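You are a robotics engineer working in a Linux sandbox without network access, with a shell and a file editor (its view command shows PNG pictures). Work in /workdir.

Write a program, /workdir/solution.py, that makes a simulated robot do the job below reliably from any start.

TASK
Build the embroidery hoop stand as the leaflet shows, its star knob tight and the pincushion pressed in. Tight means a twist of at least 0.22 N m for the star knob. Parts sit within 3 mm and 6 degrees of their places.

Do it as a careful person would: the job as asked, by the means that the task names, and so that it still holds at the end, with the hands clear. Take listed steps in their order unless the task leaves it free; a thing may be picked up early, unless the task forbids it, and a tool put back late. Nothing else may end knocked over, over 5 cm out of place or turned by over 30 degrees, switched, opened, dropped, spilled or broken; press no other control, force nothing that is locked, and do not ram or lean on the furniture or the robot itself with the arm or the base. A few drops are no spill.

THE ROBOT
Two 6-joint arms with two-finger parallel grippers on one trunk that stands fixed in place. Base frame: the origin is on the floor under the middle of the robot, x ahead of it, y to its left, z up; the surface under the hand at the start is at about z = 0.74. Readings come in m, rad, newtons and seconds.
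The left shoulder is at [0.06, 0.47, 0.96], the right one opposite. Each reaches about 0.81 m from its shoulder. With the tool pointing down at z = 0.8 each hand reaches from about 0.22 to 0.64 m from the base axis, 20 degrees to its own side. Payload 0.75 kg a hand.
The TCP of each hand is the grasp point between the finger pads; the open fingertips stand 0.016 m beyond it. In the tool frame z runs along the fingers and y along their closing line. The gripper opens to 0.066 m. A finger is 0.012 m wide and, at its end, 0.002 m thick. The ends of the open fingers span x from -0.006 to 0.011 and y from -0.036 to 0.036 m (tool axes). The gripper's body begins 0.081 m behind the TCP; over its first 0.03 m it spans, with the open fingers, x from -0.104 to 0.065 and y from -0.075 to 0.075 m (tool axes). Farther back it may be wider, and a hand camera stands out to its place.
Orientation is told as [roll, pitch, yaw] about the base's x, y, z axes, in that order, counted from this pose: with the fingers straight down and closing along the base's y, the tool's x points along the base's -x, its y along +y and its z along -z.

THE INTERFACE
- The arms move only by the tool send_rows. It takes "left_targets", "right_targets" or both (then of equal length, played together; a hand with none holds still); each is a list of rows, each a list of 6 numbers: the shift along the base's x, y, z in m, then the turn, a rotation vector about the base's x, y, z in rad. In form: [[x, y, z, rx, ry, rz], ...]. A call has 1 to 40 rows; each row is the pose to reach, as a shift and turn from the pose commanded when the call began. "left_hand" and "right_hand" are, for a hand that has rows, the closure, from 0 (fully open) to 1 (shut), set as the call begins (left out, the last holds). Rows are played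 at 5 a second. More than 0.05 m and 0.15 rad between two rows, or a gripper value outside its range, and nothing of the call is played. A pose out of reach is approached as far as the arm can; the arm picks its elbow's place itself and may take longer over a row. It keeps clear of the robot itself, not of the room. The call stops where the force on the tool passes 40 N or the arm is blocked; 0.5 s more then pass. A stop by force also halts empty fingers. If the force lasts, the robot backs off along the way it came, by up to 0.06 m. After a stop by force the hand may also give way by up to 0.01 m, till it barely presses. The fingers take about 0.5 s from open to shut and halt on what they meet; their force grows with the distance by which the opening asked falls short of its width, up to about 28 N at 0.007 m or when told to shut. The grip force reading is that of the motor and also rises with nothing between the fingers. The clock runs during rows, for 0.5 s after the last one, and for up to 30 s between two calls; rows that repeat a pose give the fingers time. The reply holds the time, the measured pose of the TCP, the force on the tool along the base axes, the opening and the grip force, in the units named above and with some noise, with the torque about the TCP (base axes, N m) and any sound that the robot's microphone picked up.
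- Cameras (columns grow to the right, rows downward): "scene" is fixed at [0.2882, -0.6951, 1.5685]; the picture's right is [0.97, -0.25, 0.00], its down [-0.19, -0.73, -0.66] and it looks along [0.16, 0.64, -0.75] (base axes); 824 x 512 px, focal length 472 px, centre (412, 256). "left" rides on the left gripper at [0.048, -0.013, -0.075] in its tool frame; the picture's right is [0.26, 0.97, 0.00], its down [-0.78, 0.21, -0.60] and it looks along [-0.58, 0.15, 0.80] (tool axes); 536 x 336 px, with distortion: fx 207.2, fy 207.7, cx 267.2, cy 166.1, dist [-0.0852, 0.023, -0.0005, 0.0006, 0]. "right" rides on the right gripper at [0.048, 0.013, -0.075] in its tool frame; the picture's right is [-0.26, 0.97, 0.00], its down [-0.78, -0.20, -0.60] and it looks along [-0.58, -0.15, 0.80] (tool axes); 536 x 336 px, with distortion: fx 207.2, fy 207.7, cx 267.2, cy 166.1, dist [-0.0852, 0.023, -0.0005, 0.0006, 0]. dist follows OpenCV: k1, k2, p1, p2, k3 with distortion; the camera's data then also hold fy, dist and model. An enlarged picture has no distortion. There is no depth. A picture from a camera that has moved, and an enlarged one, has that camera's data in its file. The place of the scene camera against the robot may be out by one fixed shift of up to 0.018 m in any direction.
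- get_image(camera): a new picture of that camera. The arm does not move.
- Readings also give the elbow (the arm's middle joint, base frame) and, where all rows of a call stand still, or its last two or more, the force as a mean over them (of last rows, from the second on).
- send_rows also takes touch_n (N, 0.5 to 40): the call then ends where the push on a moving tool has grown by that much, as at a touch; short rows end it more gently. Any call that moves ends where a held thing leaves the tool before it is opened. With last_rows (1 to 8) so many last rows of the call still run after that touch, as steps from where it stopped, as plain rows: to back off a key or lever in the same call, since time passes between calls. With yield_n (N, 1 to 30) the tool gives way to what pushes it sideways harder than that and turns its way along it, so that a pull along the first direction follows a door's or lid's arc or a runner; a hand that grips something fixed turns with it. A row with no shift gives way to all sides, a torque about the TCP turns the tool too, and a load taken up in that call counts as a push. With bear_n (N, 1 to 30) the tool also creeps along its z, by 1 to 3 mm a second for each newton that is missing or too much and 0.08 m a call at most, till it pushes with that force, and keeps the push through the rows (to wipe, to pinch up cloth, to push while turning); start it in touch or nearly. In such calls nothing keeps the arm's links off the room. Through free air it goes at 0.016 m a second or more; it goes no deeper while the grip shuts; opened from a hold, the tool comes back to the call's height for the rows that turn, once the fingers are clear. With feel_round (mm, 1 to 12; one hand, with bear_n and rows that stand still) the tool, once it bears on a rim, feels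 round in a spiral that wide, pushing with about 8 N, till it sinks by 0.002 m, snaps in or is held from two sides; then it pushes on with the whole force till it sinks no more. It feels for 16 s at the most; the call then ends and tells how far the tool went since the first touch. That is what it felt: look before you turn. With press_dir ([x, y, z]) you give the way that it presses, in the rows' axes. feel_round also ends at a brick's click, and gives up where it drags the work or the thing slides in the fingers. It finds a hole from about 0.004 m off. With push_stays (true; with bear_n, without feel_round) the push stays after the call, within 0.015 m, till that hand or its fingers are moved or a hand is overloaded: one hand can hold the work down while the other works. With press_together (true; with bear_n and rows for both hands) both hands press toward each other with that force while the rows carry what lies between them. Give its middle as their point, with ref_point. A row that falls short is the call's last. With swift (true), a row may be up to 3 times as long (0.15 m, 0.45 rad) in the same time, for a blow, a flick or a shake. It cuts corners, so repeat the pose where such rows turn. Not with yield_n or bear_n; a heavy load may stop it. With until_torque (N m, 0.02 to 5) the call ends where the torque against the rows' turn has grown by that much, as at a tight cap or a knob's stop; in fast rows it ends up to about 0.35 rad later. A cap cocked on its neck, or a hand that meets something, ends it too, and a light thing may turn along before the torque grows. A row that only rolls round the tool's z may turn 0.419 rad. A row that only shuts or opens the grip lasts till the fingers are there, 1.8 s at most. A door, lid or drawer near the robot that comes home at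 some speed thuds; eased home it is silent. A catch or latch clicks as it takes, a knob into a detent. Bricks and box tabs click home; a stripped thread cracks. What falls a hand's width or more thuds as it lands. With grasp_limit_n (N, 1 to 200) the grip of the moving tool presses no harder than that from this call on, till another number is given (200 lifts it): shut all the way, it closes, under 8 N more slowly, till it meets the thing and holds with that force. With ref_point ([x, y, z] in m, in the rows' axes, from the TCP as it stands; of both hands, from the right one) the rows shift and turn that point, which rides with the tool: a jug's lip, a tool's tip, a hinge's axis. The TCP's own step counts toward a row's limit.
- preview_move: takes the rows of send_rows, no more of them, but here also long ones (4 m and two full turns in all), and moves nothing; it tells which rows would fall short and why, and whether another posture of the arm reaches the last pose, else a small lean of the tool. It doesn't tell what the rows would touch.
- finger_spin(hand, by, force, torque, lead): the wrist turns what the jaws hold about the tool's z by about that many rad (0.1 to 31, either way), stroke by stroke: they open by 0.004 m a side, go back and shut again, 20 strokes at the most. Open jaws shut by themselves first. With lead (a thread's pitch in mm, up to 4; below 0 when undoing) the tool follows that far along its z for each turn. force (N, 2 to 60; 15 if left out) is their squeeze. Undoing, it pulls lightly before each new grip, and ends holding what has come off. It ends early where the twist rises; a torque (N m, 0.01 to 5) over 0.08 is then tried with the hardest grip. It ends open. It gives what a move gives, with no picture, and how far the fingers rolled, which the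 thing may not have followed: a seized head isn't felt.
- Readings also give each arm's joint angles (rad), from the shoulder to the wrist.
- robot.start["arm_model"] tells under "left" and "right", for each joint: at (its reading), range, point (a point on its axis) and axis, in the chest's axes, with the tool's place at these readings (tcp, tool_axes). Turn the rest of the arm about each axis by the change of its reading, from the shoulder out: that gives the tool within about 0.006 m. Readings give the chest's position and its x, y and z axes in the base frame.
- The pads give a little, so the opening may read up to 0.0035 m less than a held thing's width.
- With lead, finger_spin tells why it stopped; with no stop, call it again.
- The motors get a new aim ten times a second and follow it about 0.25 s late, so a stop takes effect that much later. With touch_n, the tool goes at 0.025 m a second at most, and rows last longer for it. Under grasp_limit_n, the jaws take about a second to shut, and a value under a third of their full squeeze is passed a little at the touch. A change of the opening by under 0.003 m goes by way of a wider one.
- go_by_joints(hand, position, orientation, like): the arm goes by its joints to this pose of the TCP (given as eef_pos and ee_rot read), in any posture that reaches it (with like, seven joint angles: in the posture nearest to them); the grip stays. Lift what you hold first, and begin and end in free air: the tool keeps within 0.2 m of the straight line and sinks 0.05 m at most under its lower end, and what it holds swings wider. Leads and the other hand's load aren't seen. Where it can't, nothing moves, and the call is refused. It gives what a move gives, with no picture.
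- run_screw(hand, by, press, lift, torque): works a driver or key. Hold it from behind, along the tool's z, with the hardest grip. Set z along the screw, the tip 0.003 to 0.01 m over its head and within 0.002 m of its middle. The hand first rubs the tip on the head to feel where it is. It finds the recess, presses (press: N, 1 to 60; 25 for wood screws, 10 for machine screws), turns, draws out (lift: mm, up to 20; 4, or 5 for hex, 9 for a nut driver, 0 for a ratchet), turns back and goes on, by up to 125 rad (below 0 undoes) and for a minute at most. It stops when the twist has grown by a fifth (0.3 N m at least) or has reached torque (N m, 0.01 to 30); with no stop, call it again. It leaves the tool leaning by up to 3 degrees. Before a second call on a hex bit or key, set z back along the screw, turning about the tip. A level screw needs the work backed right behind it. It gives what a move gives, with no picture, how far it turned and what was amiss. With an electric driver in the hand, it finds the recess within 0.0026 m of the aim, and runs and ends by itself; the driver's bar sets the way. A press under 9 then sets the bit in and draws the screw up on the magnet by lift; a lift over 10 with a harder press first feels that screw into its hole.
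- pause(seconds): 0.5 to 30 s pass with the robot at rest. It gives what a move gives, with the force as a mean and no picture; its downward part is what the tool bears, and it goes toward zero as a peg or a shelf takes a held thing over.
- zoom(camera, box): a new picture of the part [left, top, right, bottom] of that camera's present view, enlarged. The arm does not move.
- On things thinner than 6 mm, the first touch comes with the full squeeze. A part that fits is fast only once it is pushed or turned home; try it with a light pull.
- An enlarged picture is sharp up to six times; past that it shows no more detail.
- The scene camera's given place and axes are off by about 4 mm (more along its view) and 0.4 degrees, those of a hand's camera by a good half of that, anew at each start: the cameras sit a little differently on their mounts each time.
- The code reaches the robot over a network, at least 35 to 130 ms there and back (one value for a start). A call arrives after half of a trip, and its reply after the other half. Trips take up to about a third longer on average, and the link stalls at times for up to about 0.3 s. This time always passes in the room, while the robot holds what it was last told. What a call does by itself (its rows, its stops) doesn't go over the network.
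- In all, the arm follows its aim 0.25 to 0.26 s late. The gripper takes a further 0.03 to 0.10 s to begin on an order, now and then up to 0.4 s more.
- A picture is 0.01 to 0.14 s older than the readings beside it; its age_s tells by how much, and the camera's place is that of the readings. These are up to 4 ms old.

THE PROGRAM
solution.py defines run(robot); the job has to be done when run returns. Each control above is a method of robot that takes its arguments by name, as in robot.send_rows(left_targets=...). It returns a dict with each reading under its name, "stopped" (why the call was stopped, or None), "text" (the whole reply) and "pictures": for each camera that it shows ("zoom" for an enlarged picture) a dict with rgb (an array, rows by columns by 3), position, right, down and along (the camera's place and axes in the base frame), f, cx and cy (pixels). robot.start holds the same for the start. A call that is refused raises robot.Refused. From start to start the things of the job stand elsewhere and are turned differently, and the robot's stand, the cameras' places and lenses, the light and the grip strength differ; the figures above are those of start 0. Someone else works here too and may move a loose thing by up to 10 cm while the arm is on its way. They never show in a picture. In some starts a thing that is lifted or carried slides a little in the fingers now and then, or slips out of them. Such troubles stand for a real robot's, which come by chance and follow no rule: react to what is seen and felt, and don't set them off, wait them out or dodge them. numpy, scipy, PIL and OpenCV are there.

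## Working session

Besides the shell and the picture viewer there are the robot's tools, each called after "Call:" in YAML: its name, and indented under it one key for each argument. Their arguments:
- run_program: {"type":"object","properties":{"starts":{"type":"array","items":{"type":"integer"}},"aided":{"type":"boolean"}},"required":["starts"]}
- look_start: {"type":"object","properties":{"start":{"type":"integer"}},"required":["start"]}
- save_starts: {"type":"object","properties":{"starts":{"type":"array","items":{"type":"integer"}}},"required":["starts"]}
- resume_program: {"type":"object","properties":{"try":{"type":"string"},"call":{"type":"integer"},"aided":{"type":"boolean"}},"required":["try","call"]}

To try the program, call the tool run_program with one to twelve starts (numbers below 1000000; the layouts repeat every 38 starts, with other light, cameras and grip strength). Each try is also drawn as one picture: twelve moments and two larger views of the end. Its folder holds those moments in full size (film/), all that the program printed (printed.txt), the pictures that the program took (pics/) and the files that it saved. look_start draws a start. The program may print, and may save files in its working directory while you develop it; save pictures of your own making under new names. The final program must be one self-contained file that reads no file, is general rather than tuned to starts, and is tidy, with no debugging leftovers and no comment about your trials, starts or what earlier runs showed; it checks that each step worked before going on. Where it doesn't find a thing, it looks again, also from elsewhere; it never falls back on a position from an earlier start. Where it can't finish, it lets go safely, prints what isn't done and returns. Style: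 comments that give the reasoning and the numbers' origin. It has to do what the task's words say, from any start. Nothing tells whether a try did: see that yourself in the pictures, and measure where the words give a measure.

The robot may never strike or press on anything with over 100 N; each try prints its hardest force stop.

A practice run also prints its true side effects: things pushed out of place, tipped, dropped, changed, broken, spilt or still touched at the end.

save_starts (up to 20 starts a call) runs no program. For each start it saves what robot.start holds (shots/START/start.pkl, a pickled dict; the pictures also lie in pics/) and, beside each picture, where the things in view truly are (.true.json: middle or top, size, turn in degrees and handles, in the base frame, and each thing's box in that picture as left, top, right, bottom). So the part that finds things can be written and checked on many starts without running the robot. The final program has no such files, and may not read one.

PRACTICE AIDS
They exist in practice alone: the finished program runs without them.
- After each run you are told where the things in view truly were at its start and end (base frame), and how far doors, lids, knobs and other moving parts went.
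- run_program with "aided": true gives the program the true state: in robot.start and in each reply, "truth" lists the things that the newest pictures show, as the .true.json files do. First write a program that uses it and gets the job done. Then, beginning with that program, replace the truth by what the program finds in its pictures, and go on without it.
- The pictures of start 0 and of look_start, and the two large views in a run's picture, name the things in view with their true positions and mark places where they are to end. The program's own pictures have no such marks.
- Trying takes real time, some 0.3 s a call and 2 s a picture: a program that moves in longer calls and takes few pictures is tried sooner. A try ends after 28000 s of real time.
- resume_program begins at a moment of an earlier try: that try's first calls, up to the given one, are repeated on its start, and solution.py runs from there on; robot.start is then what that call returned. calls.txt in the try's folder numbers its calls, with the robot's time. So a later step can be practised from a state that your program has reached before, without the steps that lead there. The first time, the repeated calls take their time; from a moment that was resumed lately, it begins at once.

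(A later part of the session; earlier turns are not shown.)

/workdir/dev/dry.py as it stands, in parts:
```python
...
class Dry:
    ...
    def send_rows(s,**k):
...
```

```bash
cd /workdir; cmp solution.py dev/solution_043.py && echo same; wc solution.py; ls runs | tail -12
```

```text
same
  2876  19549 152264 solution.py
042_start112
042_start115
042_start117
042_start123
042_start164
042_start87
042_start90
043_start139465
043_start254371
043_start378475
043_start829307
043_start937967
```

Call:
run_program:
  starts: [787040,324230,757856,3015,98614]

```text
start 787040: the program ran to its end; ended at 1326 s after 675 calls; force stops 0; side effects: none; picture: runs/044_start787040/film.png
truly, at the start (base frame, m): hoop stand base middle [0.515, -0.06, 0.785], turned -97.0 degrees; round column middle [0.461, -0.513, 0.758], turned 79.0 degrees; dark cross arm middle [0.412, 0.22, 0.763], turned -93.0 degrees; pale cross arm middle [0.349, 0.223, 0.763], turned -93.0 degrees; thick washer middle [0.402, -0.517, 0.743], turned -63.0 degrees; rose cotton spool middle [0.324, -0.259, 0.76], turned -39.0 degrees; lugged inner hoop middle [0.558, 0.23, 0.764], turned -83.0 degrees; dark outer hoop middle [0.554, -0.349, 0.763], turned -140.0 degrees; hoop leg middle [0.435, -0.255, 0.791], turned -90.0 degrees; hoop leg middle [0.435, -0.315, 0.791], turned -90.0 degrees; hoop leg middle [0.435, -0.375, 0.791], turned -90.0 degrees; hoop leg middle [0.435, -0.435, 0.791], turned -90.0 degrees; star knob middle [0.375, -0.138, 0.751], turned -90.0 degrees; pincushion middle [0.326, -0.199, 0.761], turned -164.0 degrees; hoop parts board middle [0.476, 0.217, 0.748], turned -93.0 degrees; leg parts board middle [0.495, -0.345, 0.755], turned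 -90.0 degrees
truly, at the end (base frame, m): hoop stand base middle [0.413, -0.06, 0.785], turned -67.0 degrees; round column middle [0.398, -0.028, 0.782], turned 80.0 degrees; dark cross arm middle [0.399, -0.028, 0.807], turned -66.0 degrees; pale cross arm middle [0.399, -0.027, 0.807], turned 24.0 degrees; rose cotton spool middle [0.483, -0.118, 0.784], turned -44.0 degrees; lugged inner hoop middle [0.398, -0.028, 0.892], turned -66.0 degrees; dark outer hoop middle [0.394, -0.03, 0.894], turned 116.0 degrees; hoop leg middle [0.454, -0.004, 0.849], turned 22.0 degrees; hoop leg middle [0.374, 0.027, 0.849], turned 71.0 degrees; hoop leg middle [0.423, -0.083, 0.849], turned 81.0 degrees; hoop leg middle [0.344, -0.052, 0.849], turned 178.0 degrees; star knob middle [0.399, -0.027, 0.83], turned 179.0 degrees; pincushion middle [0.41, -0.15, 0.776], turned 0.0 degrees; leg parts board middle [0.495, -0.345, 0.755], turned -90.0 degrees; hoop parts board middle [0.476, 0.217, 0.748], turned -93.0 degrees
Trouble at the step 'pale arm': the pale arm is not where it was.
The knob withstands 0.35 N m.
The stand is built.

start 324230: the program ran to its end; ended at 1573 s after 811 calls; force stops 0; side effects: none; picture: runs/044_start324230/film.png
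truly, at the start (base frame, m): hoop stand base middle [0.546, 0.006, 0.785], turned -171.0 degrees; round column middle [0.354, 0.073, 0.758], turned -174.0 degrees; dark cross arm middle [0.412, 0.161, 0.756], turned 10.0 degrees; pale cross arm middle [0.61, 0.168, 0.756], turned 10.0 degrees; thick washer middle [0.359, -0.011, 0.743], turned -47.0 degrees; rose cotton spool middle [0.367, -0.293, 0.776], turned -4.0 degrees; lugged inner hoop middle [0.614, 0.381, 0.764], turned -59.0 degrees; dark outer hoop middle [0.573, -0.236, 0.763], turned -13.0 degrees; hoop leg middle [0.435, -0.155, 0.791], turned -90.0 degrees; hoop leg middle [0.435, -0.215, 0.791], turned -90.0 degrees; hoop leg middle [0.435, -0.275, 0.791], turned -90.0 degrees; hoop leg middle [0.435, -0.335, 0.791], turned -90.0 degrees; star knob middle [0.375, -0.078, 0.751], turned 80.0 degrees; pincushion middle [0.309, -0.2, 0.761], turned -118.0 degrees; leg parts board middle [0.495, -0.245, 0.755], turned -90.0 degrees; hoop parts board middle [0.495, 0.305, 0.748], turned -90.0 degrees
truly, at the end (base frame, m): hoop stand base middle [0.421, 0.01, 0.785], turned -178.0 degrees; round column middle [0.456, 0.012, 0.782], turned -166.0 degrees; dark cross arm middle [0.456, 0.011, 0.807], turned 2.0 degrees; pale cross arm middle [0.456, 0.012, 0.807], turned -87.0 degrees; thick washer middle [0.456, 0.012, 0.817], turned -140.0 degrees; rose cotton spool middle [0.34, -0.034, 0.784], turned 43.0 degrees; lugged inner hoop middle [0.456, 0.011, 0.892], turned -87.0 degrees; dark outer hoop middle [0.455, 0.017, 0.894], turned 3.0 degrees; hoop leg middle [0.459, -0.048, 0.849], turned -143.0 degrees; hoop leg middle [0.396, 0.009, 0.849], turned -145.0 degrees; hoop leg middle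 [0.516, 0.014, 0.849], turned -143.0 degrees; hoop leg middle [0.453, 0.071, 0.849], turned -117.0 degrees; star knob middle [0.456, 0.012, 0.83], turned -23.0 degrees; hoop parts board middle [0.495, 0.305, 0.748], turned -90.0 degrees; leg parts board middle [0.495, -0.245, 0.755], turned -90.0 degrees
Trouble at the step 'pale arm': the pale arm has slipped out of the fingers.
The knob withstands 0.37 N m.
The stand is built.

start 757856: the program ran to its end; ended at 1202 s after 649 calls; force stops 0; side effects: none; picture: runs/044_start757856/film.png
truly, at the start (base frame, m): hoop stand base middle [0.515, -0.06, 0.785], turned -97.0 degrees; round column middle [0.461, -0.513, 0.758], turned 79.0 degrees; dark cross arm middle [0.412, 0.22, 0.763], turned -93.0 degrees; pale cross arm middle [0.349, 0.223, 0.763], turned -93.0 degrees; thick washer middle [0.402, -0.517, 0.743], turned -63.0 degrees; rose cotton spool middle [0.324, -0.259, 0.76], turned -39.0 degrees; lugged inner hoop middle [0.558, 0.23, 0.764], turned -83.0 degrees; dark outer hoop middle [0.554, -0.349, 0.763], turned -140.0 degrees; hoop leg middle [0.435, -0.255, 0.791], turned -90.0 degrees; hoop leg middle [0.435, -0.315, 0.791], turned -90.0 degrees; hoop leg middle [0.435, -0.375, 0.791], turned -90.0 degrees; hoop leg middle [0.435, -0.435, 0.791], turned -90.0 degrees; star knob middle [0.375, -0.138, 0.751], turned -90.0 degrees; pincushion middle [0.326, -0.199, 0.761], turned -164.0 degrees; hoop parts board middle [0.476, 0.217, 0.748], turned -93.0 degrees
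truly, at the end (base frame, m): hoop stand base middle [0.418, -0.081, 0.785], turned -75.0 degrees; round column middle [0.408, -0.048, 0.782], turned -117.0 degrees; dark cross arm middle [0.409, -0.047, 0.807], turned -76.0 degrees; pale cross arm middle [0.409, -0.047, 0.807], turned -166.0 degrees; thick washer middle [0.409, -0.048, 0.817], turned 168.0 degrees; rose cotton spool middle [0.479, -0.15, 0.784], turned -22.0 degrees; lugged inner hoop middle [0.409, -0.047, 0.892], turned -76.0 degrees; dark outer hoop middle [0.403, -0.048, 0.894], turned 105.0 degrees; hoop leg middle [0.35, -0.062, 0.849], turned 163.0 degrees; hoop leg middle [0.423, -0.106, 0.849], turned -119.0 degrees; hoop leg middle [0.394, 0.011, 0.849], turned -169.0 degrees; hoop leg middle [0.467, -0.033, 0.849], turned -134.0 degrees; star knob middle [0.409, -0.048, 0.83], turned 139.0 degrees; pincushion middle [0.402, -0.17, 0.776], turned 33.0 degrees; leg parts board middle [0.495, -0.345, 0.755], turned -90.0 degrees; hoop parts board middle [0.476, 0.217, 0.748], turned -93.0 degrees
The knob withstands 0.40 N m.
The stand is built.

start 3015: the program ran to its end; ended at 1416 s after 752 calls; force stops 0; side effects: none; picture: runs/044_start3015/film.png
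truly, at the start (base frame, m): hoop stand base middle [0.521, 0.037, 0.785], turned -22.0 degrees; round column middle [0.379, -0.434, 0.758], turned 92.0 degrees; dark cross arm middle [0.432, 0.298, 0.763], turned -89.0 degrees; pale cross arm middle [0.369, 0.296, 0.763], turned -89.0 degrees; thick washer middle [0.357, -0.375, 0.751], turned 64.0 degrees; rose cotton spool middle [0.325, -0.325, 0.76], turned -137.0 degrees; lugged inner hoop middle [0.585, 0.31, 0.764], turned -93.0 degrees; dark outer hoop middle [0.554, -0.249, 0.763], turned -140.0 degrees; hoop leg middle [0.435, -0.155, 0.791], turned -90.0 degrees; hoop leg middle [0.435, -0.215, 0.791], turned -90.0 degrees; hoop leg middle [0.435, -0.275, 0.791], turned -90.0 degrees; hoop leg middle [0.435, -0.335, 0.791], turned -90.0 degrees; star knob middle [0.319, -0.092, 0.751], turned -109.0 degrees; pincushion middle [0.55, -0.245, 0.768], turned -90.0 degrees; hoop parts board middle [0.497, 0.299, 0.748], turned -89.0 degrees; leg parts board middle [0.495, -0.245, 0.755], turned -90.0 degrees
truly, at the end (base frame, m): hoop stand base middle [0.437, 0.017, 0.785], turned -11.0 degrees; round column middle [0.402, 0.022, 0.782], turned -99.0 degrees; dark cross arm middle [0.402, 0.023, 0.807], turned -11.0 degrees; pale cross arm middle [0.402, 0.023, 0.807], turned 79.0 degrees; thick washer middle [0.402, 0.022, 0.816], turned -176.0 degrees; rose cotton spool middle [0.525, 0.042, 0.784], turned -58.0 degrees; lugged inner hoop middle [0.401, 0.024, 0.892], turned -101.0 degrees; dark outer hoop middle [0.399, 0.018, 0.894], turned 169.0 degrees; hoop leg middle [0.413, 0.082, 0.849], turned 51.0 degrees; hoop leg middle [0.46, 0.011, 0.849], turned 69.0 degrees; hoop leg middle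 [0.343, 0.035, 0.849], turned -13.0 degrees; hoop leg middle [0.39, -0.036, 0.849], turned 166.0 degrees; star knob middle [0.402, 0.023, 0.83], turned -152.0 degrees; pincushion middle [0.51, -0.036, 0.776], turned -135.0 degrees; hoop parts board middle [0.497, 0.299, 0.748], turned -89.0 degrees; leg parts board middle [0.495, -0.245, 0.755], turned -90.0 degrees
The knob withstands 0.48 N m.
The stand is built.

start 98614: the program ran to its end; ended at 1168 s after 643 calls; force stops 0; side effects: none; picture: runs/044_start98614/film.png
truly, at the start (base frame, m): hoop stand base middle [0.519, -0.063, 0.785], turned 174.0 degrees; round column middle [0.413, -0.52, 0.758], turned -10.0 degrees; dark cross arm middle [0.424, 0.203, 0.763], turned -88.0 degrees; pale cross arm middle [0.347, 0.133, 0.763], turned -114.0 degrees; thick washer middle [0.57, -0.195, 0.743], turned 179.0 degrees; rose cotton spool middle [0.334, -0.212, 0.76], turned 136.0 degrees; lugged inner hoop middle [0.557, 0.29, 0.764], turned 178.0 degrees; dark outer hoop middle [0.554, -0.349, 0.763], turned -140.0 degrees; hoop leg middle [0.435, -0.255, 0.791], turned -90.0 degrees; hoop leg middle [0.435, -0.315, 0.791], turned -90.0 degrees; hoop leg middle [0.435, -0.375, 0.791], turned -90.0 degrees; hoop leg middle [0.435, -0.435, 0.791], turned -90.0 degrees; star knob middle [0.378, -0.275, 0.767], turned -130.0 degrees; pincushion middle [0.55, -0.345, 0.768], turned -90.0 degrees; hoop parts board middle [0.489, 0.205, 0.748], turned -88.0 degrees; leg parts board middle [0.495, -0.345, 0.755], turned -90.0 degrees
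truly, at the end (base frame, m): hoop stand base middle [0.428, -0.085, 0.785], turned 178.0 degrees; round column middle [0.463, -0.086, 0.782], turned 134.0 degrees; dark cross arm middle [0.462, -0.087, 0.807], turned 0.0 degrees; pale cross arm middle [0.463, -0.087, 0.807], turned -91.0 degrees; thick washer middle [0.463, -0.087, 0.817], turned 118.0 degrees; rose cotton spool middle [0.344, -0.123, 0.784], turned -3.0 degrees; lugged inner hoop middle [0.463, -0.087, 0.892], turned 89.0 degrees; dark outer hoop middle [0.462, -0.082, 0.894], turned -2.0 degrees; hoop leg middle [0.461, -0.147, 0.849], turned 0.0 degrees; hoop leg middle [0.402, -0.087, 0.849], turned -17.0 degrees; hoop leg middle [0.522, -0.088, 0.849], turned -133.0 degrees; hoop leg middle [0.464, -0.027, 0.849], turned -76.0 degrees; star knob middle [0.463, -0.087, 0.83], turned -113.0 degrees; pincushion middle [0.347, -0.044, 0.776], turned 151.0 degrees; leg parts board middle [0.495, -0.345, 0.755], turned -90.0 degrees; hoop parts board middle [0.489, 0.205, 0.748], turned -88.0 degrees
The knob withstands 0.42 N m.
The stand is built.
```

```bash
cd /workdir; cat dev/last.py; ls runs/044_start324230; ls runs/044_start324230/film; ls runs/044_start324230/pics | tail -8; cat runs/044_start324230/printed.txt
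```

```text
"""The program's last two pictures of each try, side by side."""
import sys,glob,os,cv2,numpy as np
rows=[]
for s in sys.argv[2:]:
    f=sorted(glob.glob(f'/workdir/runs/{sys.argv[1]}_start{s}/pics/*zoom.png'),key=lambda p:int(os.path.basename(p).split('_')[0]))[-2:]
    im=np.hstack([cv2.resize(cv2.imread(x),(536,336)) for x in f]); cv2.putText(im,s,(5,22),0,.8,(0,255,255),2); rows.append(im)
cv2.imwrite('/workdir/pics/a.png',np.vstack(rows))
calls.txt
film
film.png
pics
printed.txt
solution.py
00_0s.png
01_35s.png
02_120s.png
03_175s.png
04_257s.png
05_368s.png
06_566s.png
07_788s.png
08_973s.png
09_1141s.png
10_1403s.png
11_1573s.png
860_zoom.json
860_zoom.png
861_zoom.json
861_zoom.png
865_zoom.json
865_zoom.png
866_zoom.json
866_zoom.png
Trouble at the step 'pale arm': the pale arm has slipped out of the fingers.
The knob withstands 0.37 N m.
The stand is built.
```

View /workdir/runs/044_start324230/film.png

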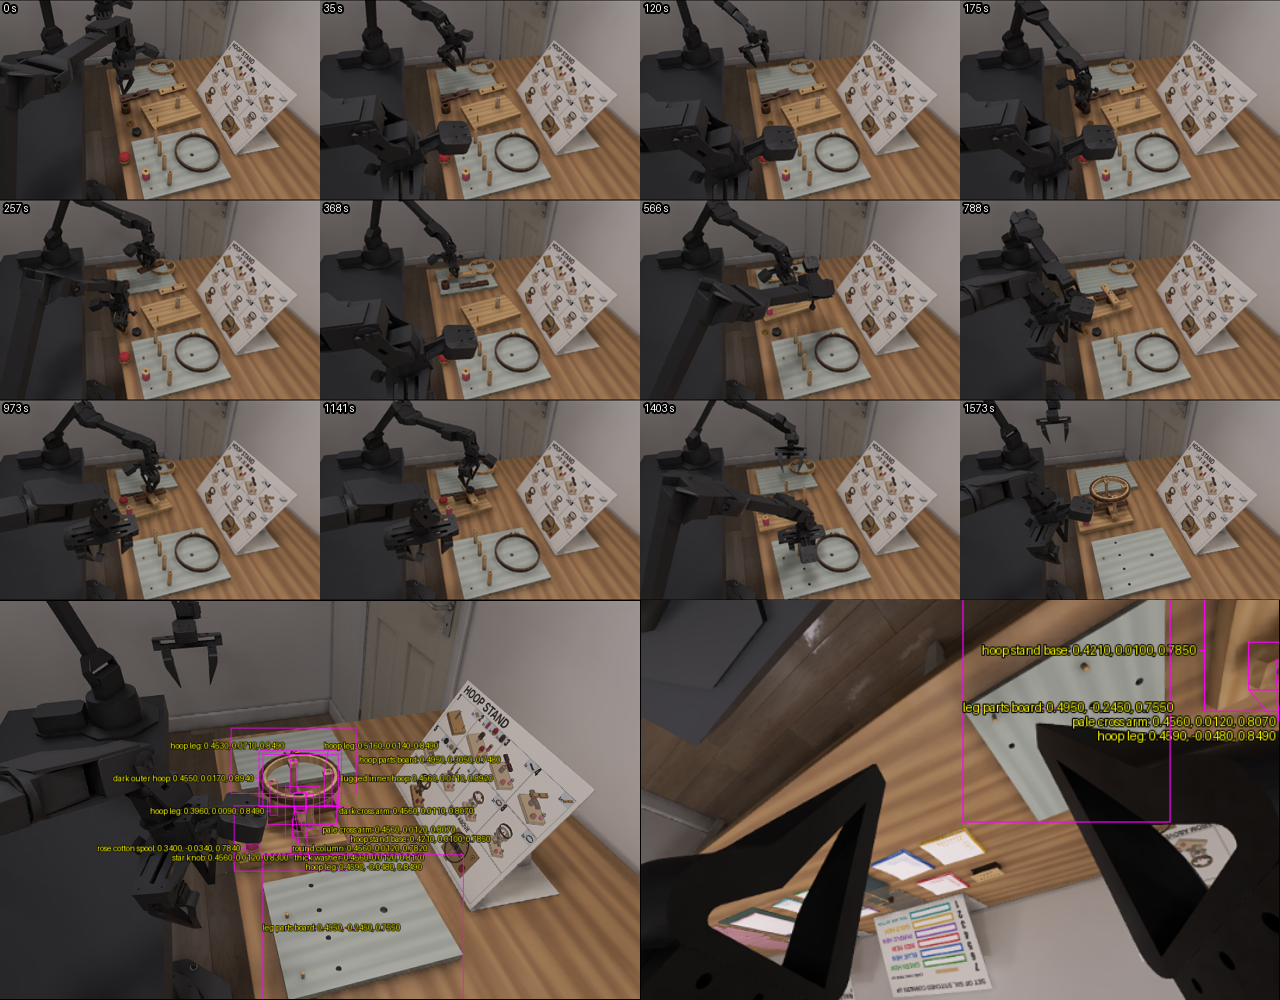

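```bash
cd /workdir; python dev/last.py 044 787040 324230 757856 3015 98614; cp pics/a.png pics/end_044.png; python dev/last.py 043 254371 829307 937967 378475 139465; cp pics/a.png pics/end_043.png; ls runs/044_start324230/pics | grep -v json | sed 's/^[0-9]*_//' | sort | uniq -c
```

```text
      1 left.png
      1 right.png
      1 scene.png
    243 zoom.png
```

View /workdir/pics/end_044.png

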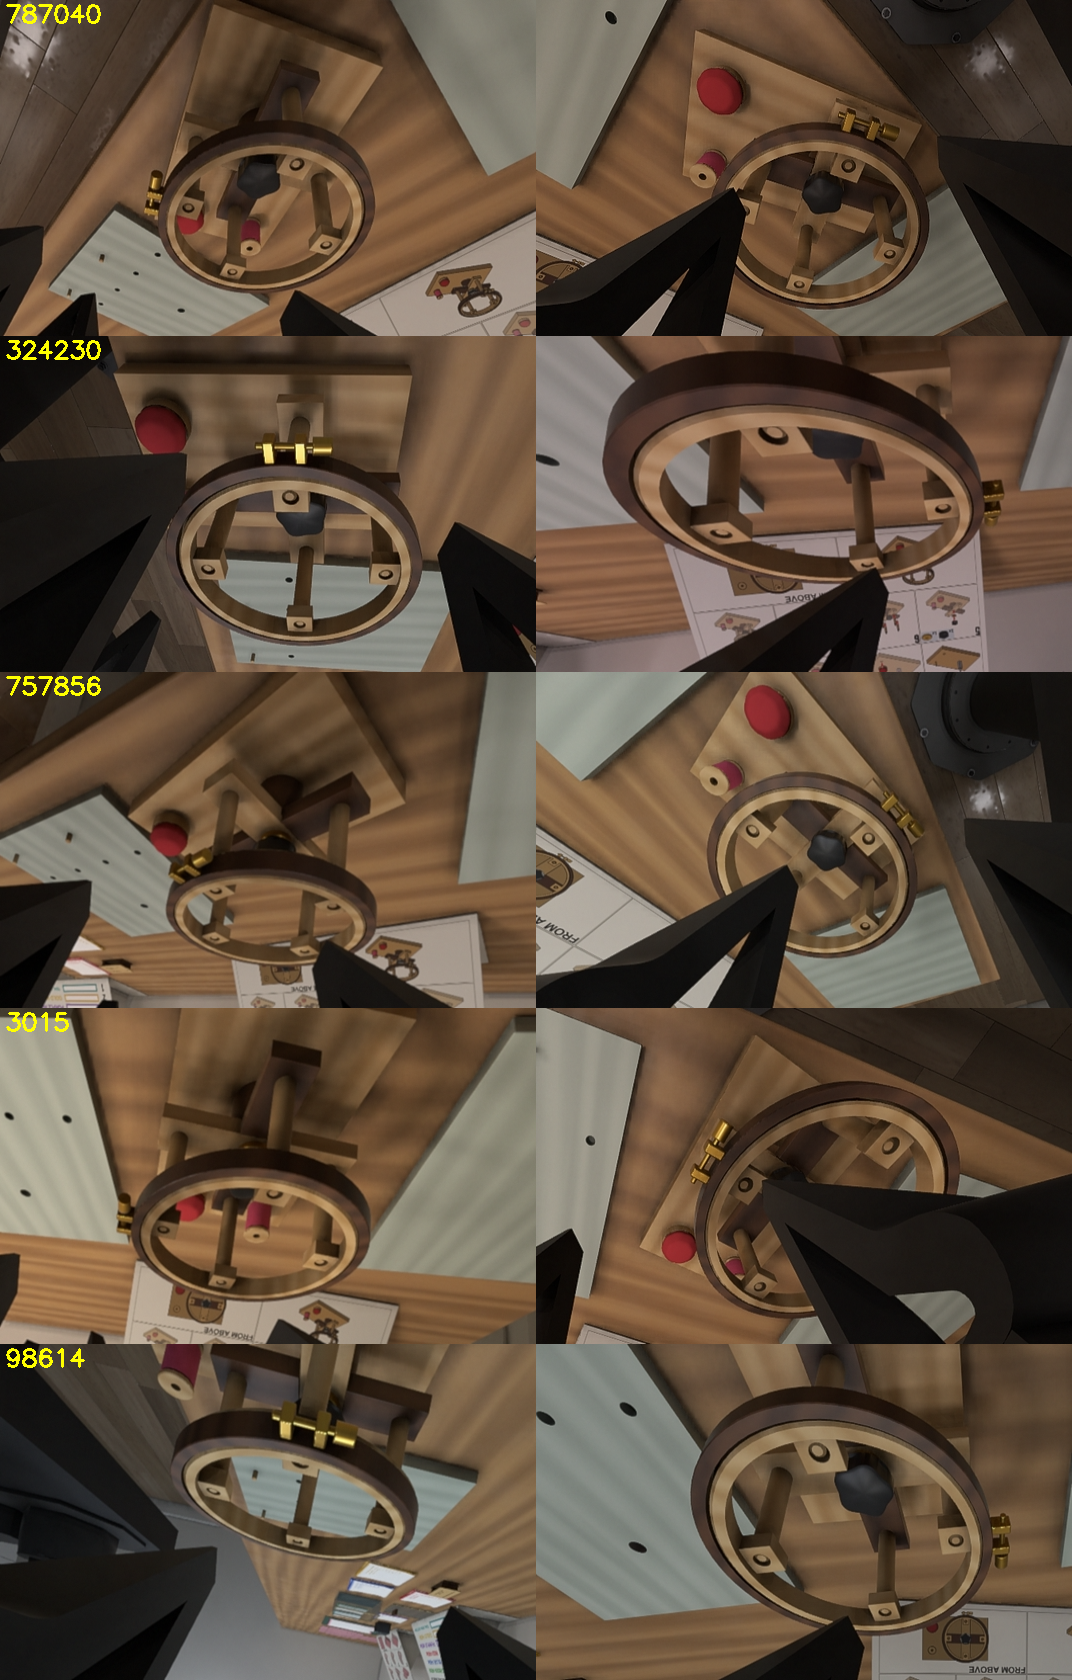

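View /workdir/pics/end_043.png

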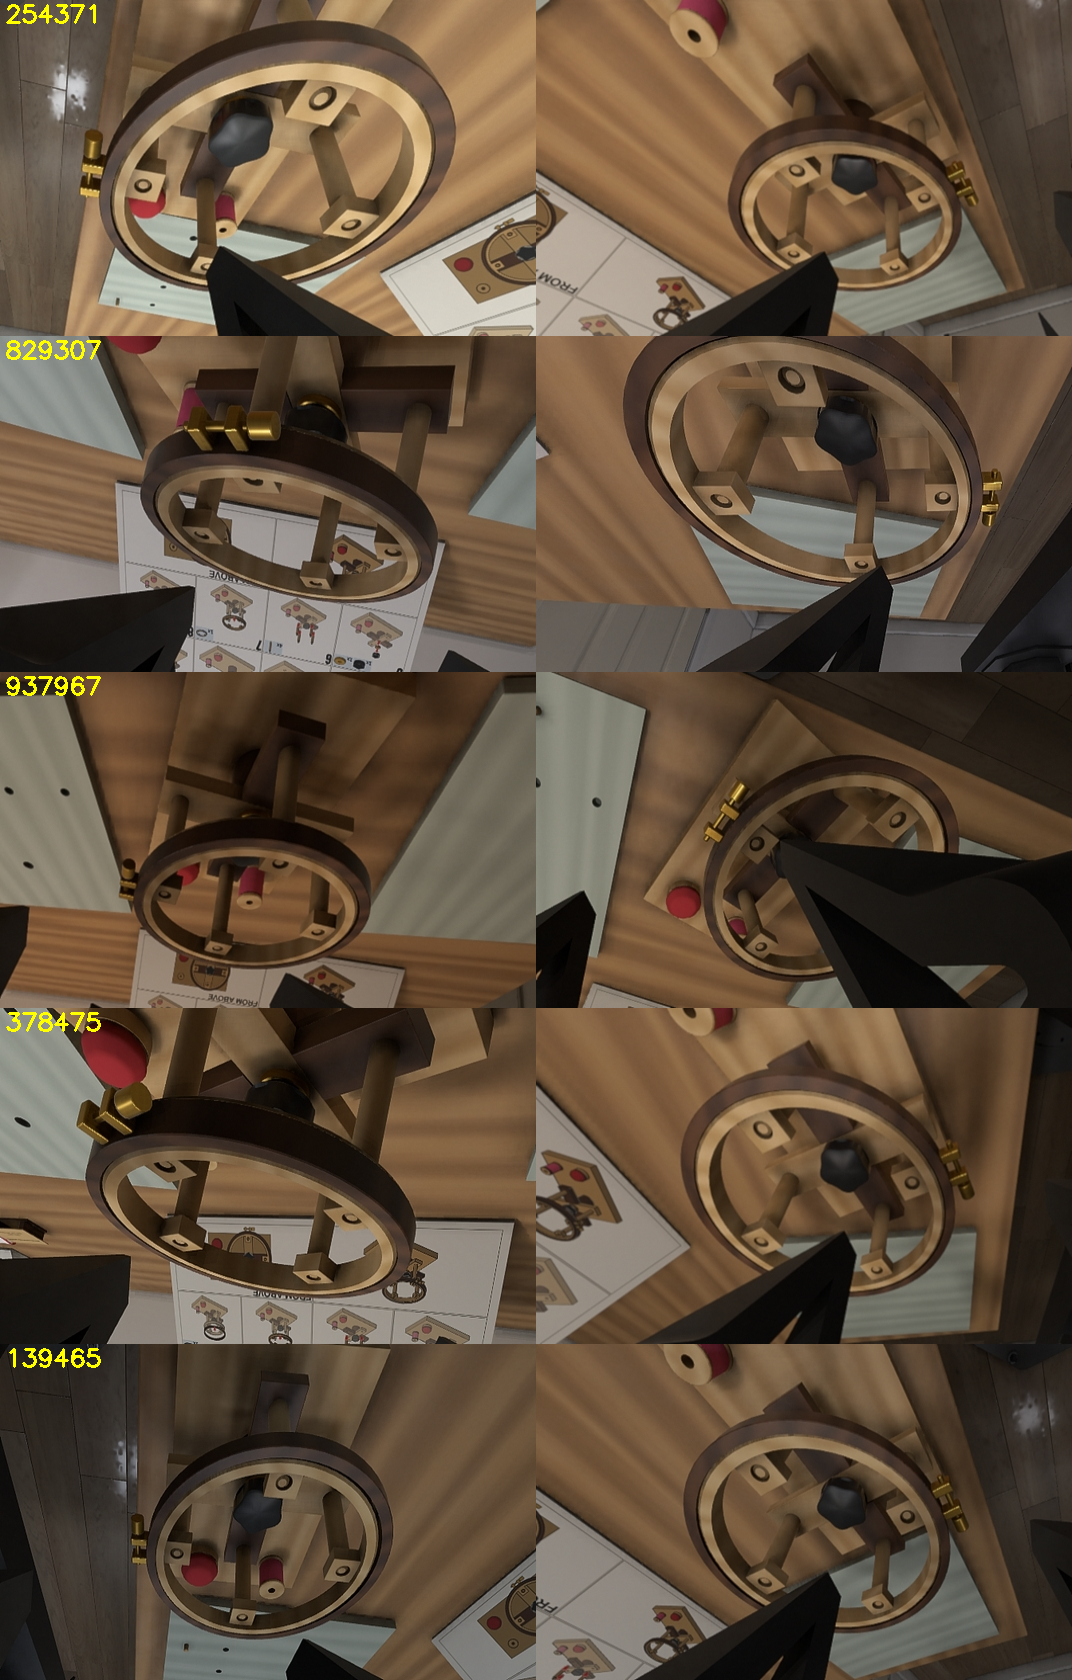

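```bash
cd /workdir; tail -4 runs/044_start324230/calls.txt | cut -c1-260; cmp runs/044_start324230/solution.py dev/solution_043.py && echo "backup is the tried program"
cat > /tmp/meas.py <<'E'
import numpy as np
D={
787040:dict(base=(.413,-.06,-67),col=(.398,-.028),dark=(.399,-.028,-66),pale=(.399,-.027,24),spool=(.483,-.118),inner=(.398,-.028,-66),outer=(.394,-.03,116),legs=[(.454,-.004),(.374,.027),(.423,-.083),(.344,-.052)],knob=(.399,-.027),pin=(.41,-.15)),
324230:dict(base=(.421,.01,-178),col=(.456,.012),dark=(.456,.011,2),pale=(.456,.012,-87),spool=(.34,-.034),inner=(.456,.011,-87),outer=(.455,.017,3),legs=[(.459,-.048),(.396,.009),(.516,.014),(.453,.071)],knob=(.456,.012)),
757856:dict(base=(.418,-.081,-75),col=(.408,-.048),dark=(.409,-.047,-76),pale=(.409,-.047,-166),spool=(.479,-.15),inner=(.409,-.047,-76),outer=(.403,-.048,105),legs=[(.35,-.062),(.423,-.106),(.394,.011),(.467,-.033)],knob=(.409,-.048),pin=(.402,-.17)),
3015:dict(base=(.437,.017,-11),col=(.402,.022),dark=(.402,.023,-11),pale=(.402,.023,79),spool=(.525,.042),inner=(.401,.024,-101),outer=(.399,.018,169),legs=[(.413,.082),(.46,.011),(.343,.035),(.39,-.036)],knob=(.402,.023),pin=(.51,-.036)),
98614:dict(base=(.428,-.085,178),col=(.463,-.086),dark=(.462,-.087,0),pale=(.463,-.087,-91),spool=(.344,-.123),inner=(.463,-.087,89),outer=(.462,-.082,-2),legs=[(.461,-.147),(.402,-.087),(.522,-.088),(.464,-.027)],knob=(.463,-.087),pin=(.347,-.044))}
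for s,d in D.items():
    b=np.array(d['base'][:2]); a=np.radians(d['base'][2]); R=np.array([[np.cos(a),np.sin(a)],[-np.sin(a),np.cos(a)]])
    f=lambda p:np.round(R@(np.array(p[:2])-b)*1000,1).tolist()
    print(s,{k:f(v) for k,v in d.items() if k not in('base','legs')})
    print('   legs',[f(p) for p in d['legs']],'turns',{k:(d[k][2]-d['base'][2]+45)%90-45 for k in('dark','pale','inner')},'outer',(d['outer'][2]-d['base'][2])%360-180)
E
python /tmp/meas.py; grep -n -i "def .*drag\|def .*draw\|def .*pull\|def .*bring" solution.py
```

```text
808 1563.4 s send_rows
809 1567.4 s send_rows
810 1568.4 s send_rows
811 1572.5 s send_rows
backup is the tried program
787040 {'col': [-35.3, -1.3], 'dark': [-34.9, -0.4], 'pale': [-35.8, 0.0], 'spool': [80.7, 41.8], 'inner': [-35.3, -1.3], 'outer': [-35.0, -5.8], 'knob': [-35.8, 0.0], 'pin': [81.7, -37.9]}
   legs [[-35.5, 59.6], [-95.3, -1.9], [25.1, 0.2], [-34.3, -60.4]] turns {'dark': 1, 'pale': 1, 'inner': 1} outer 3
324230 {'col': [-35.0, -0.8], 'dark': [-35.0, 0.2], 'pale': [-35.0, -0.8], 'spool': [82.5, 41.1], 'inner': [-35.0, 0.2], 'outer': [-34.2, -5.8], 'knob': [-35.0, -0.8]}
   legs [[-36.0, 59.3], [25.0, 0.1], [-95.1, -0.7], [-34.1, -59.8]] turns {'dark': 0, 'pale': 1, 'inner': 1} outer 1
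757856 {'col': [-34.5, -1.1], 'dark': [-35.2, 0.1], 'pale': [-35.2, 0.1], 'spool': [82.4, 41.1], 'inner': [-35.2, 0.1], 'outer': [-35.8, -5.9], 'knob': [-34.2, -0.2], 'pin': [81.8, -38.5]}
   legs [[-36.0, -60.8], [25.4, -1.6], [-95.1, 0.6], [-33.7, 59.8]] turns {'dark': -1, 'pale': -1, 'inner': -1} outer 0
3015 {'col': [-35.3, -1.8], 'dark': [-35.5, -0.8], 'pale': [-35.5, -0.8], 'spool': [81.6, 41.3], 'inner': [-36.7, 0.0], 'outer': [-37.5, -6.3], 'knob': [-35.5, -0.8], 'pin': [81.8, -38.1]}
   legs [[-36.0, 59.2], [23.7, -1.5], [-95.7, -0.3], [-36.0, -61.0]] turns {'dark': 0, 'pale': 0, 'inner': 0} outer 0
98614 {'col': [-35.0, -0.2], 'dark': [-34.0, 0.8], 'pale': [-35.0, 0.8], 'spool': [82.6, 40.9], 'inner': [-35.0, 0.8], 'outer': [-33.9, -4.2], 'knob': [-35.0, 0.8], 'pin': [82.4, -38.1]}
   legs [[-35.1, 60.8], [25.9, 2.9], [-94.0, -0.3], [-34.0, -59.2]] turns {'dark': 2, 'pale': 1, 'inner': 1} outer 0
576:    def pull(self, P):
2228:    def draw_out(self, hand):
2413:    def bring(self, part, move):
2767:    def drag(self, goal):
```

```bash
cd /workdir; tail -2 runs/044_start98614/calls.txt; tail -1 runs/044_start787040/calls.txt; sed -n 2735,2876p solution.py; f=$(ls shots/*/pics/*scene*.true.json | head -1); head -c 700 $f
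```

```text
642 1163.5 s send_rows
643 1167.5 s send_rows
675 1326.1 s send_rows
        """The knob's last turn drags the cross arms round within their play on the post: ease them back by the upper one."""
        skews = self.find_skews([arm.parent, arm])
        move = self.plan_hold(arm)
        self.attempts["arms square"] += 1
        if abs(skews.mean()) < ASKEW or move.cost == np.inf or self.attempts["arms square"] > 5:
            self.done["arms square"] = arm  # their play is well within the 6 degrees that are allowed
            return
        hand, axis = move.hand, self.seat("washer").T
        self.pinch(arm, move)
        # The pads give by some degrees, and the arms yield by a degree in about 14 rows.
        turned = axis @ upright(0, -skews[1] - 3 * DEG * np.sign(skews.mean())) @ inverse(axis)
        hand.drive([hand.by_wrist(hand.joints_for(turned @ hand.T), TIPS)[0]] * round(14 * abs(skews.mean()) / DEG))
        self.let_go(hand, arm)

    def turn_clamp(self, hoop):
        """The outer hoop may spin as it drops. Jaws that shut where its clamp belongs bring it back by up to 10 degrees."""
        seat = self.seat("outer hoop")
        for hand in self.hands:
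            self.spot(hand, carry(hoop.T, grid([-10, 10], [-96], [3, 12]) * MM), from_above=True)
        skew = self.watch(hoop, seat, True)[5]
        turned = seat.T @ upright(0, np.clip(-skew, -10 * DEG, 10 * DEG)) @ inverse(seat.T)
        move = self.plan_hold(hoop, turned, CLAMP_GRIPS)
        self.attempts["clamp in place"] += 1
        if abs(skew) < (3 if move.cost < 6 and self.attempts["clamp in place"] < 4 else 5.5) * DEG:
            self.done["clamp in place"] = hoop
            return
        if move.cost == np.inf:
            raise Lost("no hand gets at the outer hoop's clamp")
        self.pinch(hoop, move._replace(pick=move.put))
        self.let_go(move.hand, hoop)
        hoop.attach(seat.parent, turned @ hoop.T)

    def drag(self, goal):
        """Slide the base to the goal, by its post or by the highest part on that."""
        base = self.base
        handle = next((self.done[step] for step in ("pale arm", "dark arm", "column") if step in self.done), base)
        move = self.plan_hold(handle, goal @ inverse(base.T))
        hand = move.hand
        if move.cost == np.inf:  # then build on where it stands, as far as that goes
            self.berth = base.points
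            return
        self.pinch(handle, move)
        self.done.pop("arms square", None)  # as a handle, they get turned within their play
        held, lag = inverse(hand.T) @ base.T, np.zeros(3)
        self.subject = base
        for _ in range(4):  # its friction holds the soft arm back by a centimetre
            hand.line(shifted(goal @ inverse(held), lag), 6 * MM)
            base.local = hand.T @ held
            self.settle(base)
            short = (goal - base.T)[:3, 3]
            if length(short) < 4 * MM:
                break
            lag += 0.7 * short
        self.berth = carry(goal, base.shape.points)
        self.let_go(hand, base)
        self.glance(hand, handle)

    def strays(self, step=""):
        """The parts that are in a hand or lie loose on the base, but for those of this step."""
        loose = [part for part in self.things if part.parent is None and part.name not in SLABS
                 and (np.abs(carry(inverse(self.base.T), part.centre)) < self.base.shape.high)[:2].all()]
        return [part for part in [hand.held for hand in self.hands if hand.held] + loose if part.name not in step]

    def fetch_base(self, step):
        """One move towards having the base within reach: take a part out of its way, or drag it there."""
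        path, crowded = self.plan_slide(self.base, "knob tight" in self.undone)
        if length(path[-1].points - self.base.points).max() < 4 * MM:
            self.berth = self.base.points
            return
        for part in self.strays() + crowded:
            # The leaflet shows these two in one picture, so they may go on at once.
            if part.name in ("spool", "pincushion", step) and self.plan(part, self.seat(part.name), np.inf).cost < 6:
                return self.fit(part.name)
            move = self.plan_aside(part, path)
            if move.cost < np.inf or overturned(part) or self.plan_shove(part).cost < np.inf:
                return self.carry_out(part, move)
        name = step.removesuffix(" pressed")
        if crowded and name in GRIPS and self.options(self.the(name), self.seat(name)).cost.min() < np.inf:
            return self.work_at(step)  # each part that goes on the stand leaves more room on the table
        self.drag(path[-1].T)
        for part in crowded:  # as a last resort, the base has pushed them along
            self.find_again(part)

    def work_at(self, step):
        if strays := self.strays(step):
            self.carry_out(strays[0], self.plan_aside(strays[0], [self.base]))
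        elif step == "pincushion pressed":
            self.press_in(self.the("pincushion"))
        elif step == "knob tight":
            self.tighten(self.the("knob"))
        elif step == "arms square":
            self.square_up(self.the("pale arm"))
        elif step == "clamp in place":
            self.turn_clamp(self.the("outer hoop"))
        else:
            self.fit(step)

    def build(self):
        """Work at the first step that is not done; one whose part has come off the stand is not done any more."""
        self.base = self.subject = self.the("base")
        self.legs = self.all("leg")
        moves, trouble = collections.Counter(), None
        while self.undone:
            step = self.undone[0]
            moves[step] += 1
            if moves[step] > PATIENCE:
                raise Lost(f"the step '{step}' keeps failing")
            try:
                if trouble:
                    self.recover(trouble)
                elif self.berth is None or length(self.base.points - self.berth).max() > 15 * MM:
                    self.fetch_base(step)
                else:
                    self.work_at(step)
                trouble = None
            except (Trouble, self.robot.Refused) as error:
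                print(f"Trouble at the step '{step}': {error}.")
                trouble = trouble or error
            self.done = {step: part for step, part in self.done.items() if self.base in part.chain()}

    def stand_down(self):
        """Put down what is still held, and take the hands away."""
        for hand in self.hands:
            with contextlib.suppress(Trouble, Lost, self.robot.Refused):
                if hand.held and hand.holds():
                    self.carry_out(hand.held, self.plan_aside(hand.held, ()))
            with contextlib.suppress(Trouble, self.robot.Refused):
                hand.held = None
                hand.set_jaws(hand.width + 14 * MM)
                self.retire(hand)


def run(robot):
    builder = Builder(robot)
    try:
        builder.take_stock()
        builder.build()
        print("The stand is built.")
    except Exception as error:  # whatever it is, the hands still have to let go
        print(f"Giving up: {error}. Not done: {', '.join(builder.undone)}.")
    finally:
        builder.stand_down()
{"time_s": 0.0, "things": [{"name": "hoop stand base", "centre": [0.523, 0.029, 0.785], "size": [0.23, 0.15, 0.091], "yaw": -89.0, "tilt": 0, "foot_top_z": [0.74, 0.831], "box": [394, 205, 485, 294]}, {"name": "round column", "centre": [0.305, -0.334, 0.758], "size": [0.042, 0.04, 0.036], "yaw": 100.0, "tilt": 0, "foot_top_z": [0.74, 0.776], "box": [362, 398, 387, 429]}, {"name": "dark cross arm", "centre": [0.398, 0.104, 0.747], "size": [0.152, 0.032, 0.014], "yaw": -90.0, "tilt": 0, "foot_top_z": [0.74, 0.754], "box": [366, 211, 392, 261]}, {"name": "pale cross arm", "centre": [0.368, 0.402, 0.757], "size": [0.152, 0.032, 0.014], "yaw": 95.0, "tilt": 25, "foot_top_z": [0.74, 0.775], "box":
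```

View /workdir/runs/044_start98614/film.png

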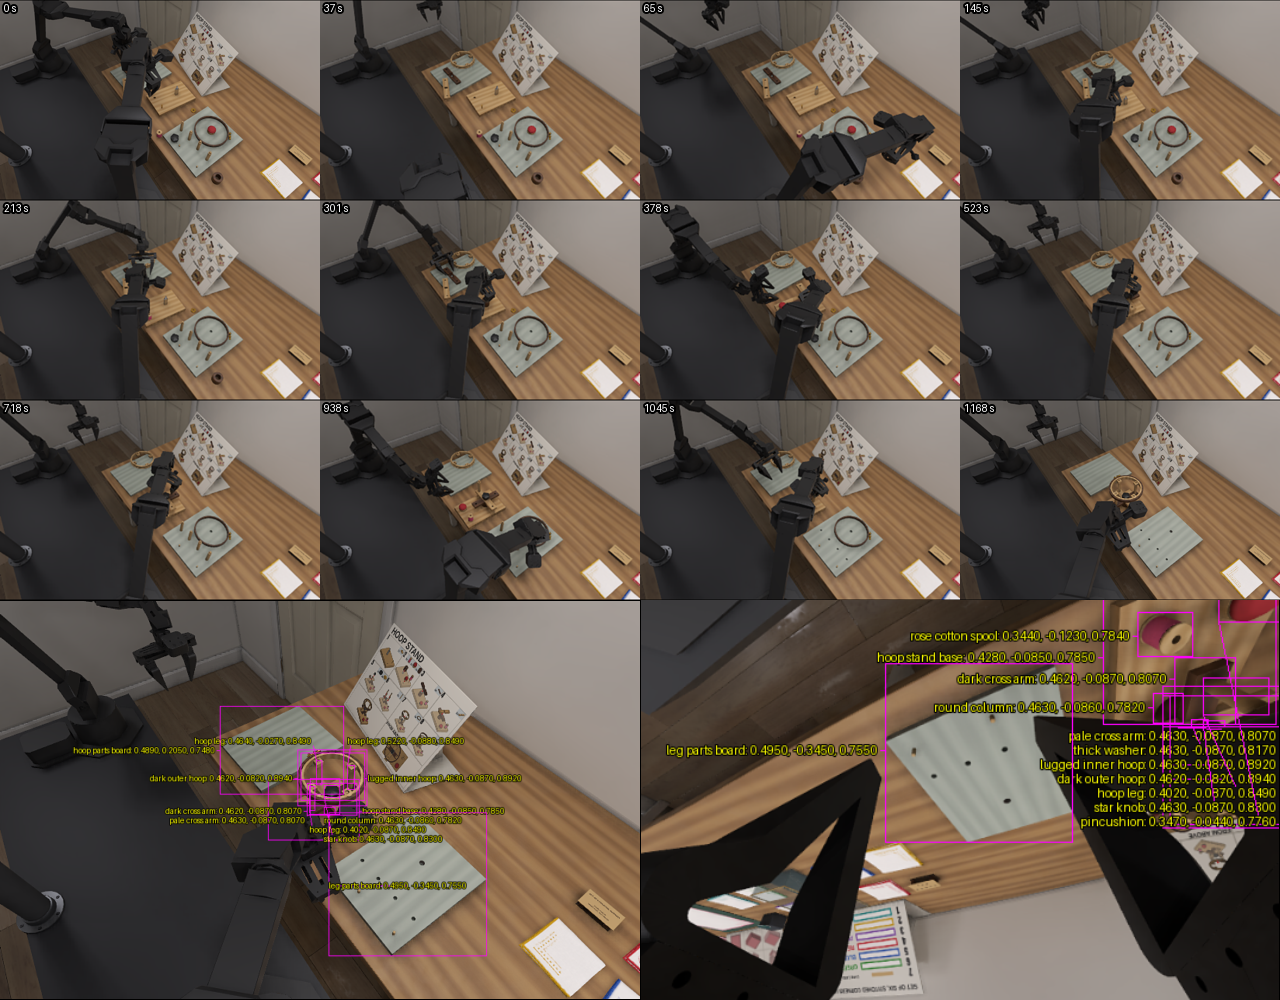

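```bash
cd /workdir; cmp solution.py dev/solution_043.py && cat > solution.py <<'E'
def run(robot):
    robot.send_rows(right_targets=[[0, -0.01 * i, 0.002 * i, 0, 0, 0] for i in range(1, 13)])
    for camera in ("scene", "left", "right"):
        truth = robot.get_image(camera=camera)["truth"]
        for thing in (truth["things"] if isinstance(truth, dict) else truth):
            if thing["name"] in ("pincushion", "hoop stand base"):
                print(camera, thing)
E
```

```text
(no output)
```

Call:
resume_program:
  try: "044_start324230"
  call: 811
  aided: true

```text
start 324230: the program ran to its end; ended at 1576 s after 4 calls; force stops 0; side effects: none; picture: runs/045_start324230/film.png
truly, at the start (base frame, m): hoop stand base middle [0.546, 0.006, 0.785], turned -171.0 degrees; round column middle [0.354, 0.073, 0.758], turned -174.0 degrees; dark cross arm middle [0.412, 0.161, 0.756], turned 10.0 degrees; pale cross arm middle [0.61, 0.168, 0.756], turned 10.0 degrees; thick washer middle [0.359, -0.011, 0.743], turned -47.0 degrees; rose cotton spool middle [0.367, -0.293, 0.776], turned -4.0 degrees; lugged inner hoop middle [0.614, 0.381, 0.764], turned -59.0 degrees; dark outer hoop middle [0.573, -0.236, 0.763], turned -13.0 degrees; hoop leg middle [0.435, -0.155, 0.791], turned -90.0 degrees; hoop leg middle [0.435, -0.215, 0.791], turned -90.0 degrees; hoop leg middle [0.435, -0.275, 0.791], turned -90.0 degrees; hoop leg middle [0.435, -0.335, 0.791], turned -90.0 degrees; star knob middle [0.375, -0.078, 0.751], turned 80.0 degrees; pincushion middle [0.309, -0.2, 0.761], turned -118.0 degrees; leg parts board middle [0.495, -0.245, 0.755], turned -90.0 degrees; hoop parts board middle [0.495, 0.305, 0.748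], turned -90.0 degrees
truly, at the end (base frame, m): hoop stand base middle [0.421, 0.01, 0.785], turned -178.0 degrees; round column middle [0.456, 0.012, 0.782], turned -166.0 degrees; dark cross arm middle [0.456, 0.011, 0.807], turned 2.0 degrees; pale cross arm middle [0.456, 0.012, 0.807], turned -87.0 degrees; thick washer middle [0.456, 0.012, 0.817], turned -140.0 degrees; rose cotton spool middle [0.34, -0.034, 0.784], turned 43.0 degrees; lugged inner hoop middle [0.456, 0.011, 0.892], turned -87.0 degrees; dark outer hoop middle [0.455, 0.017, 0.894], turned 3.0 degrees; hoop leg middle [0.459, -0.048, 0.849], turned -143.0 degrees; hoop leg middle [0.396, 0.009, 0.849], turned -145.0 degrees; hoop leg middle [0.516, 0.014, 0.849], turned -143.0 degrees; hoop leg middle [0.453, 0.071, 0.849], turned -117.0 degrees; star knob middle [0.456, 0.012, 0.83], turned -23.0 degrees; pincushion middle [0.338, 0.045, 0.776], turned -9.0 degrees; hoop parts board middle [0.495, 0.305, 0.748], turned -90.0 degrees; leg parts board middle [0.495, -0.245, 0.755], turned -90.0 degrees
scene {'name': 'hoop stand base', 'centre': [0.421, 0.01, 0.785], 'size': [0.23, 0.15, 0.091], 'yaw': -178.0, 'tilt': 0, 'foot_top_z': [0.74, 0.831]}
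scene {'name': 'pincushion', 'centre': [0.338, 0.045, 0.776], 'size': [0.041, 0.041, 0.043], 'yaw': -9.0, 'tilt': 0, 'foot_top_z': [0.754, 0.797]}
left {'name': 'hoop stand base', 'centre': [0.421, 0.01, 0.785], 'size': [0.23, 0.15, 0.091], 'yaw': -178.0, 'tilt': 0, 'foot_top_z': [0.74, 0.831]}
left {'name': 'pincushion', 'centre': [0.338, 0.045, 0.776], 'size': [0.041, 0.041, 0.043], 'yaw': -9.0, 'tilt': 0, 'foot_top_z': [0.754, 0.797]}
right {'name': 'hoop stand base', 'centre': [0.421, 0.01, 0.785], 'size': [0.23, 0.15, 0.091], 'yaw': -178.0, 'tilt': 0, 'foot_top_z': [0.74, 0.831]}
right {'name': 'pincushion', 'centre': [0.338, 0.045, 0.776], 'size': [0.041, 0.041, 0.043], 'yaw': -9.0, 'tilt': 0, 'foot_top_z': [0.754, 0.797]}
```

```bash
cd /workdir; cp dev/solution_043.py solution.py; cmp solution.py runs/044_start324230/solution.py && cmp solution.py runs/043_start139465/solution.py && echo restored
```

```text
restored
```

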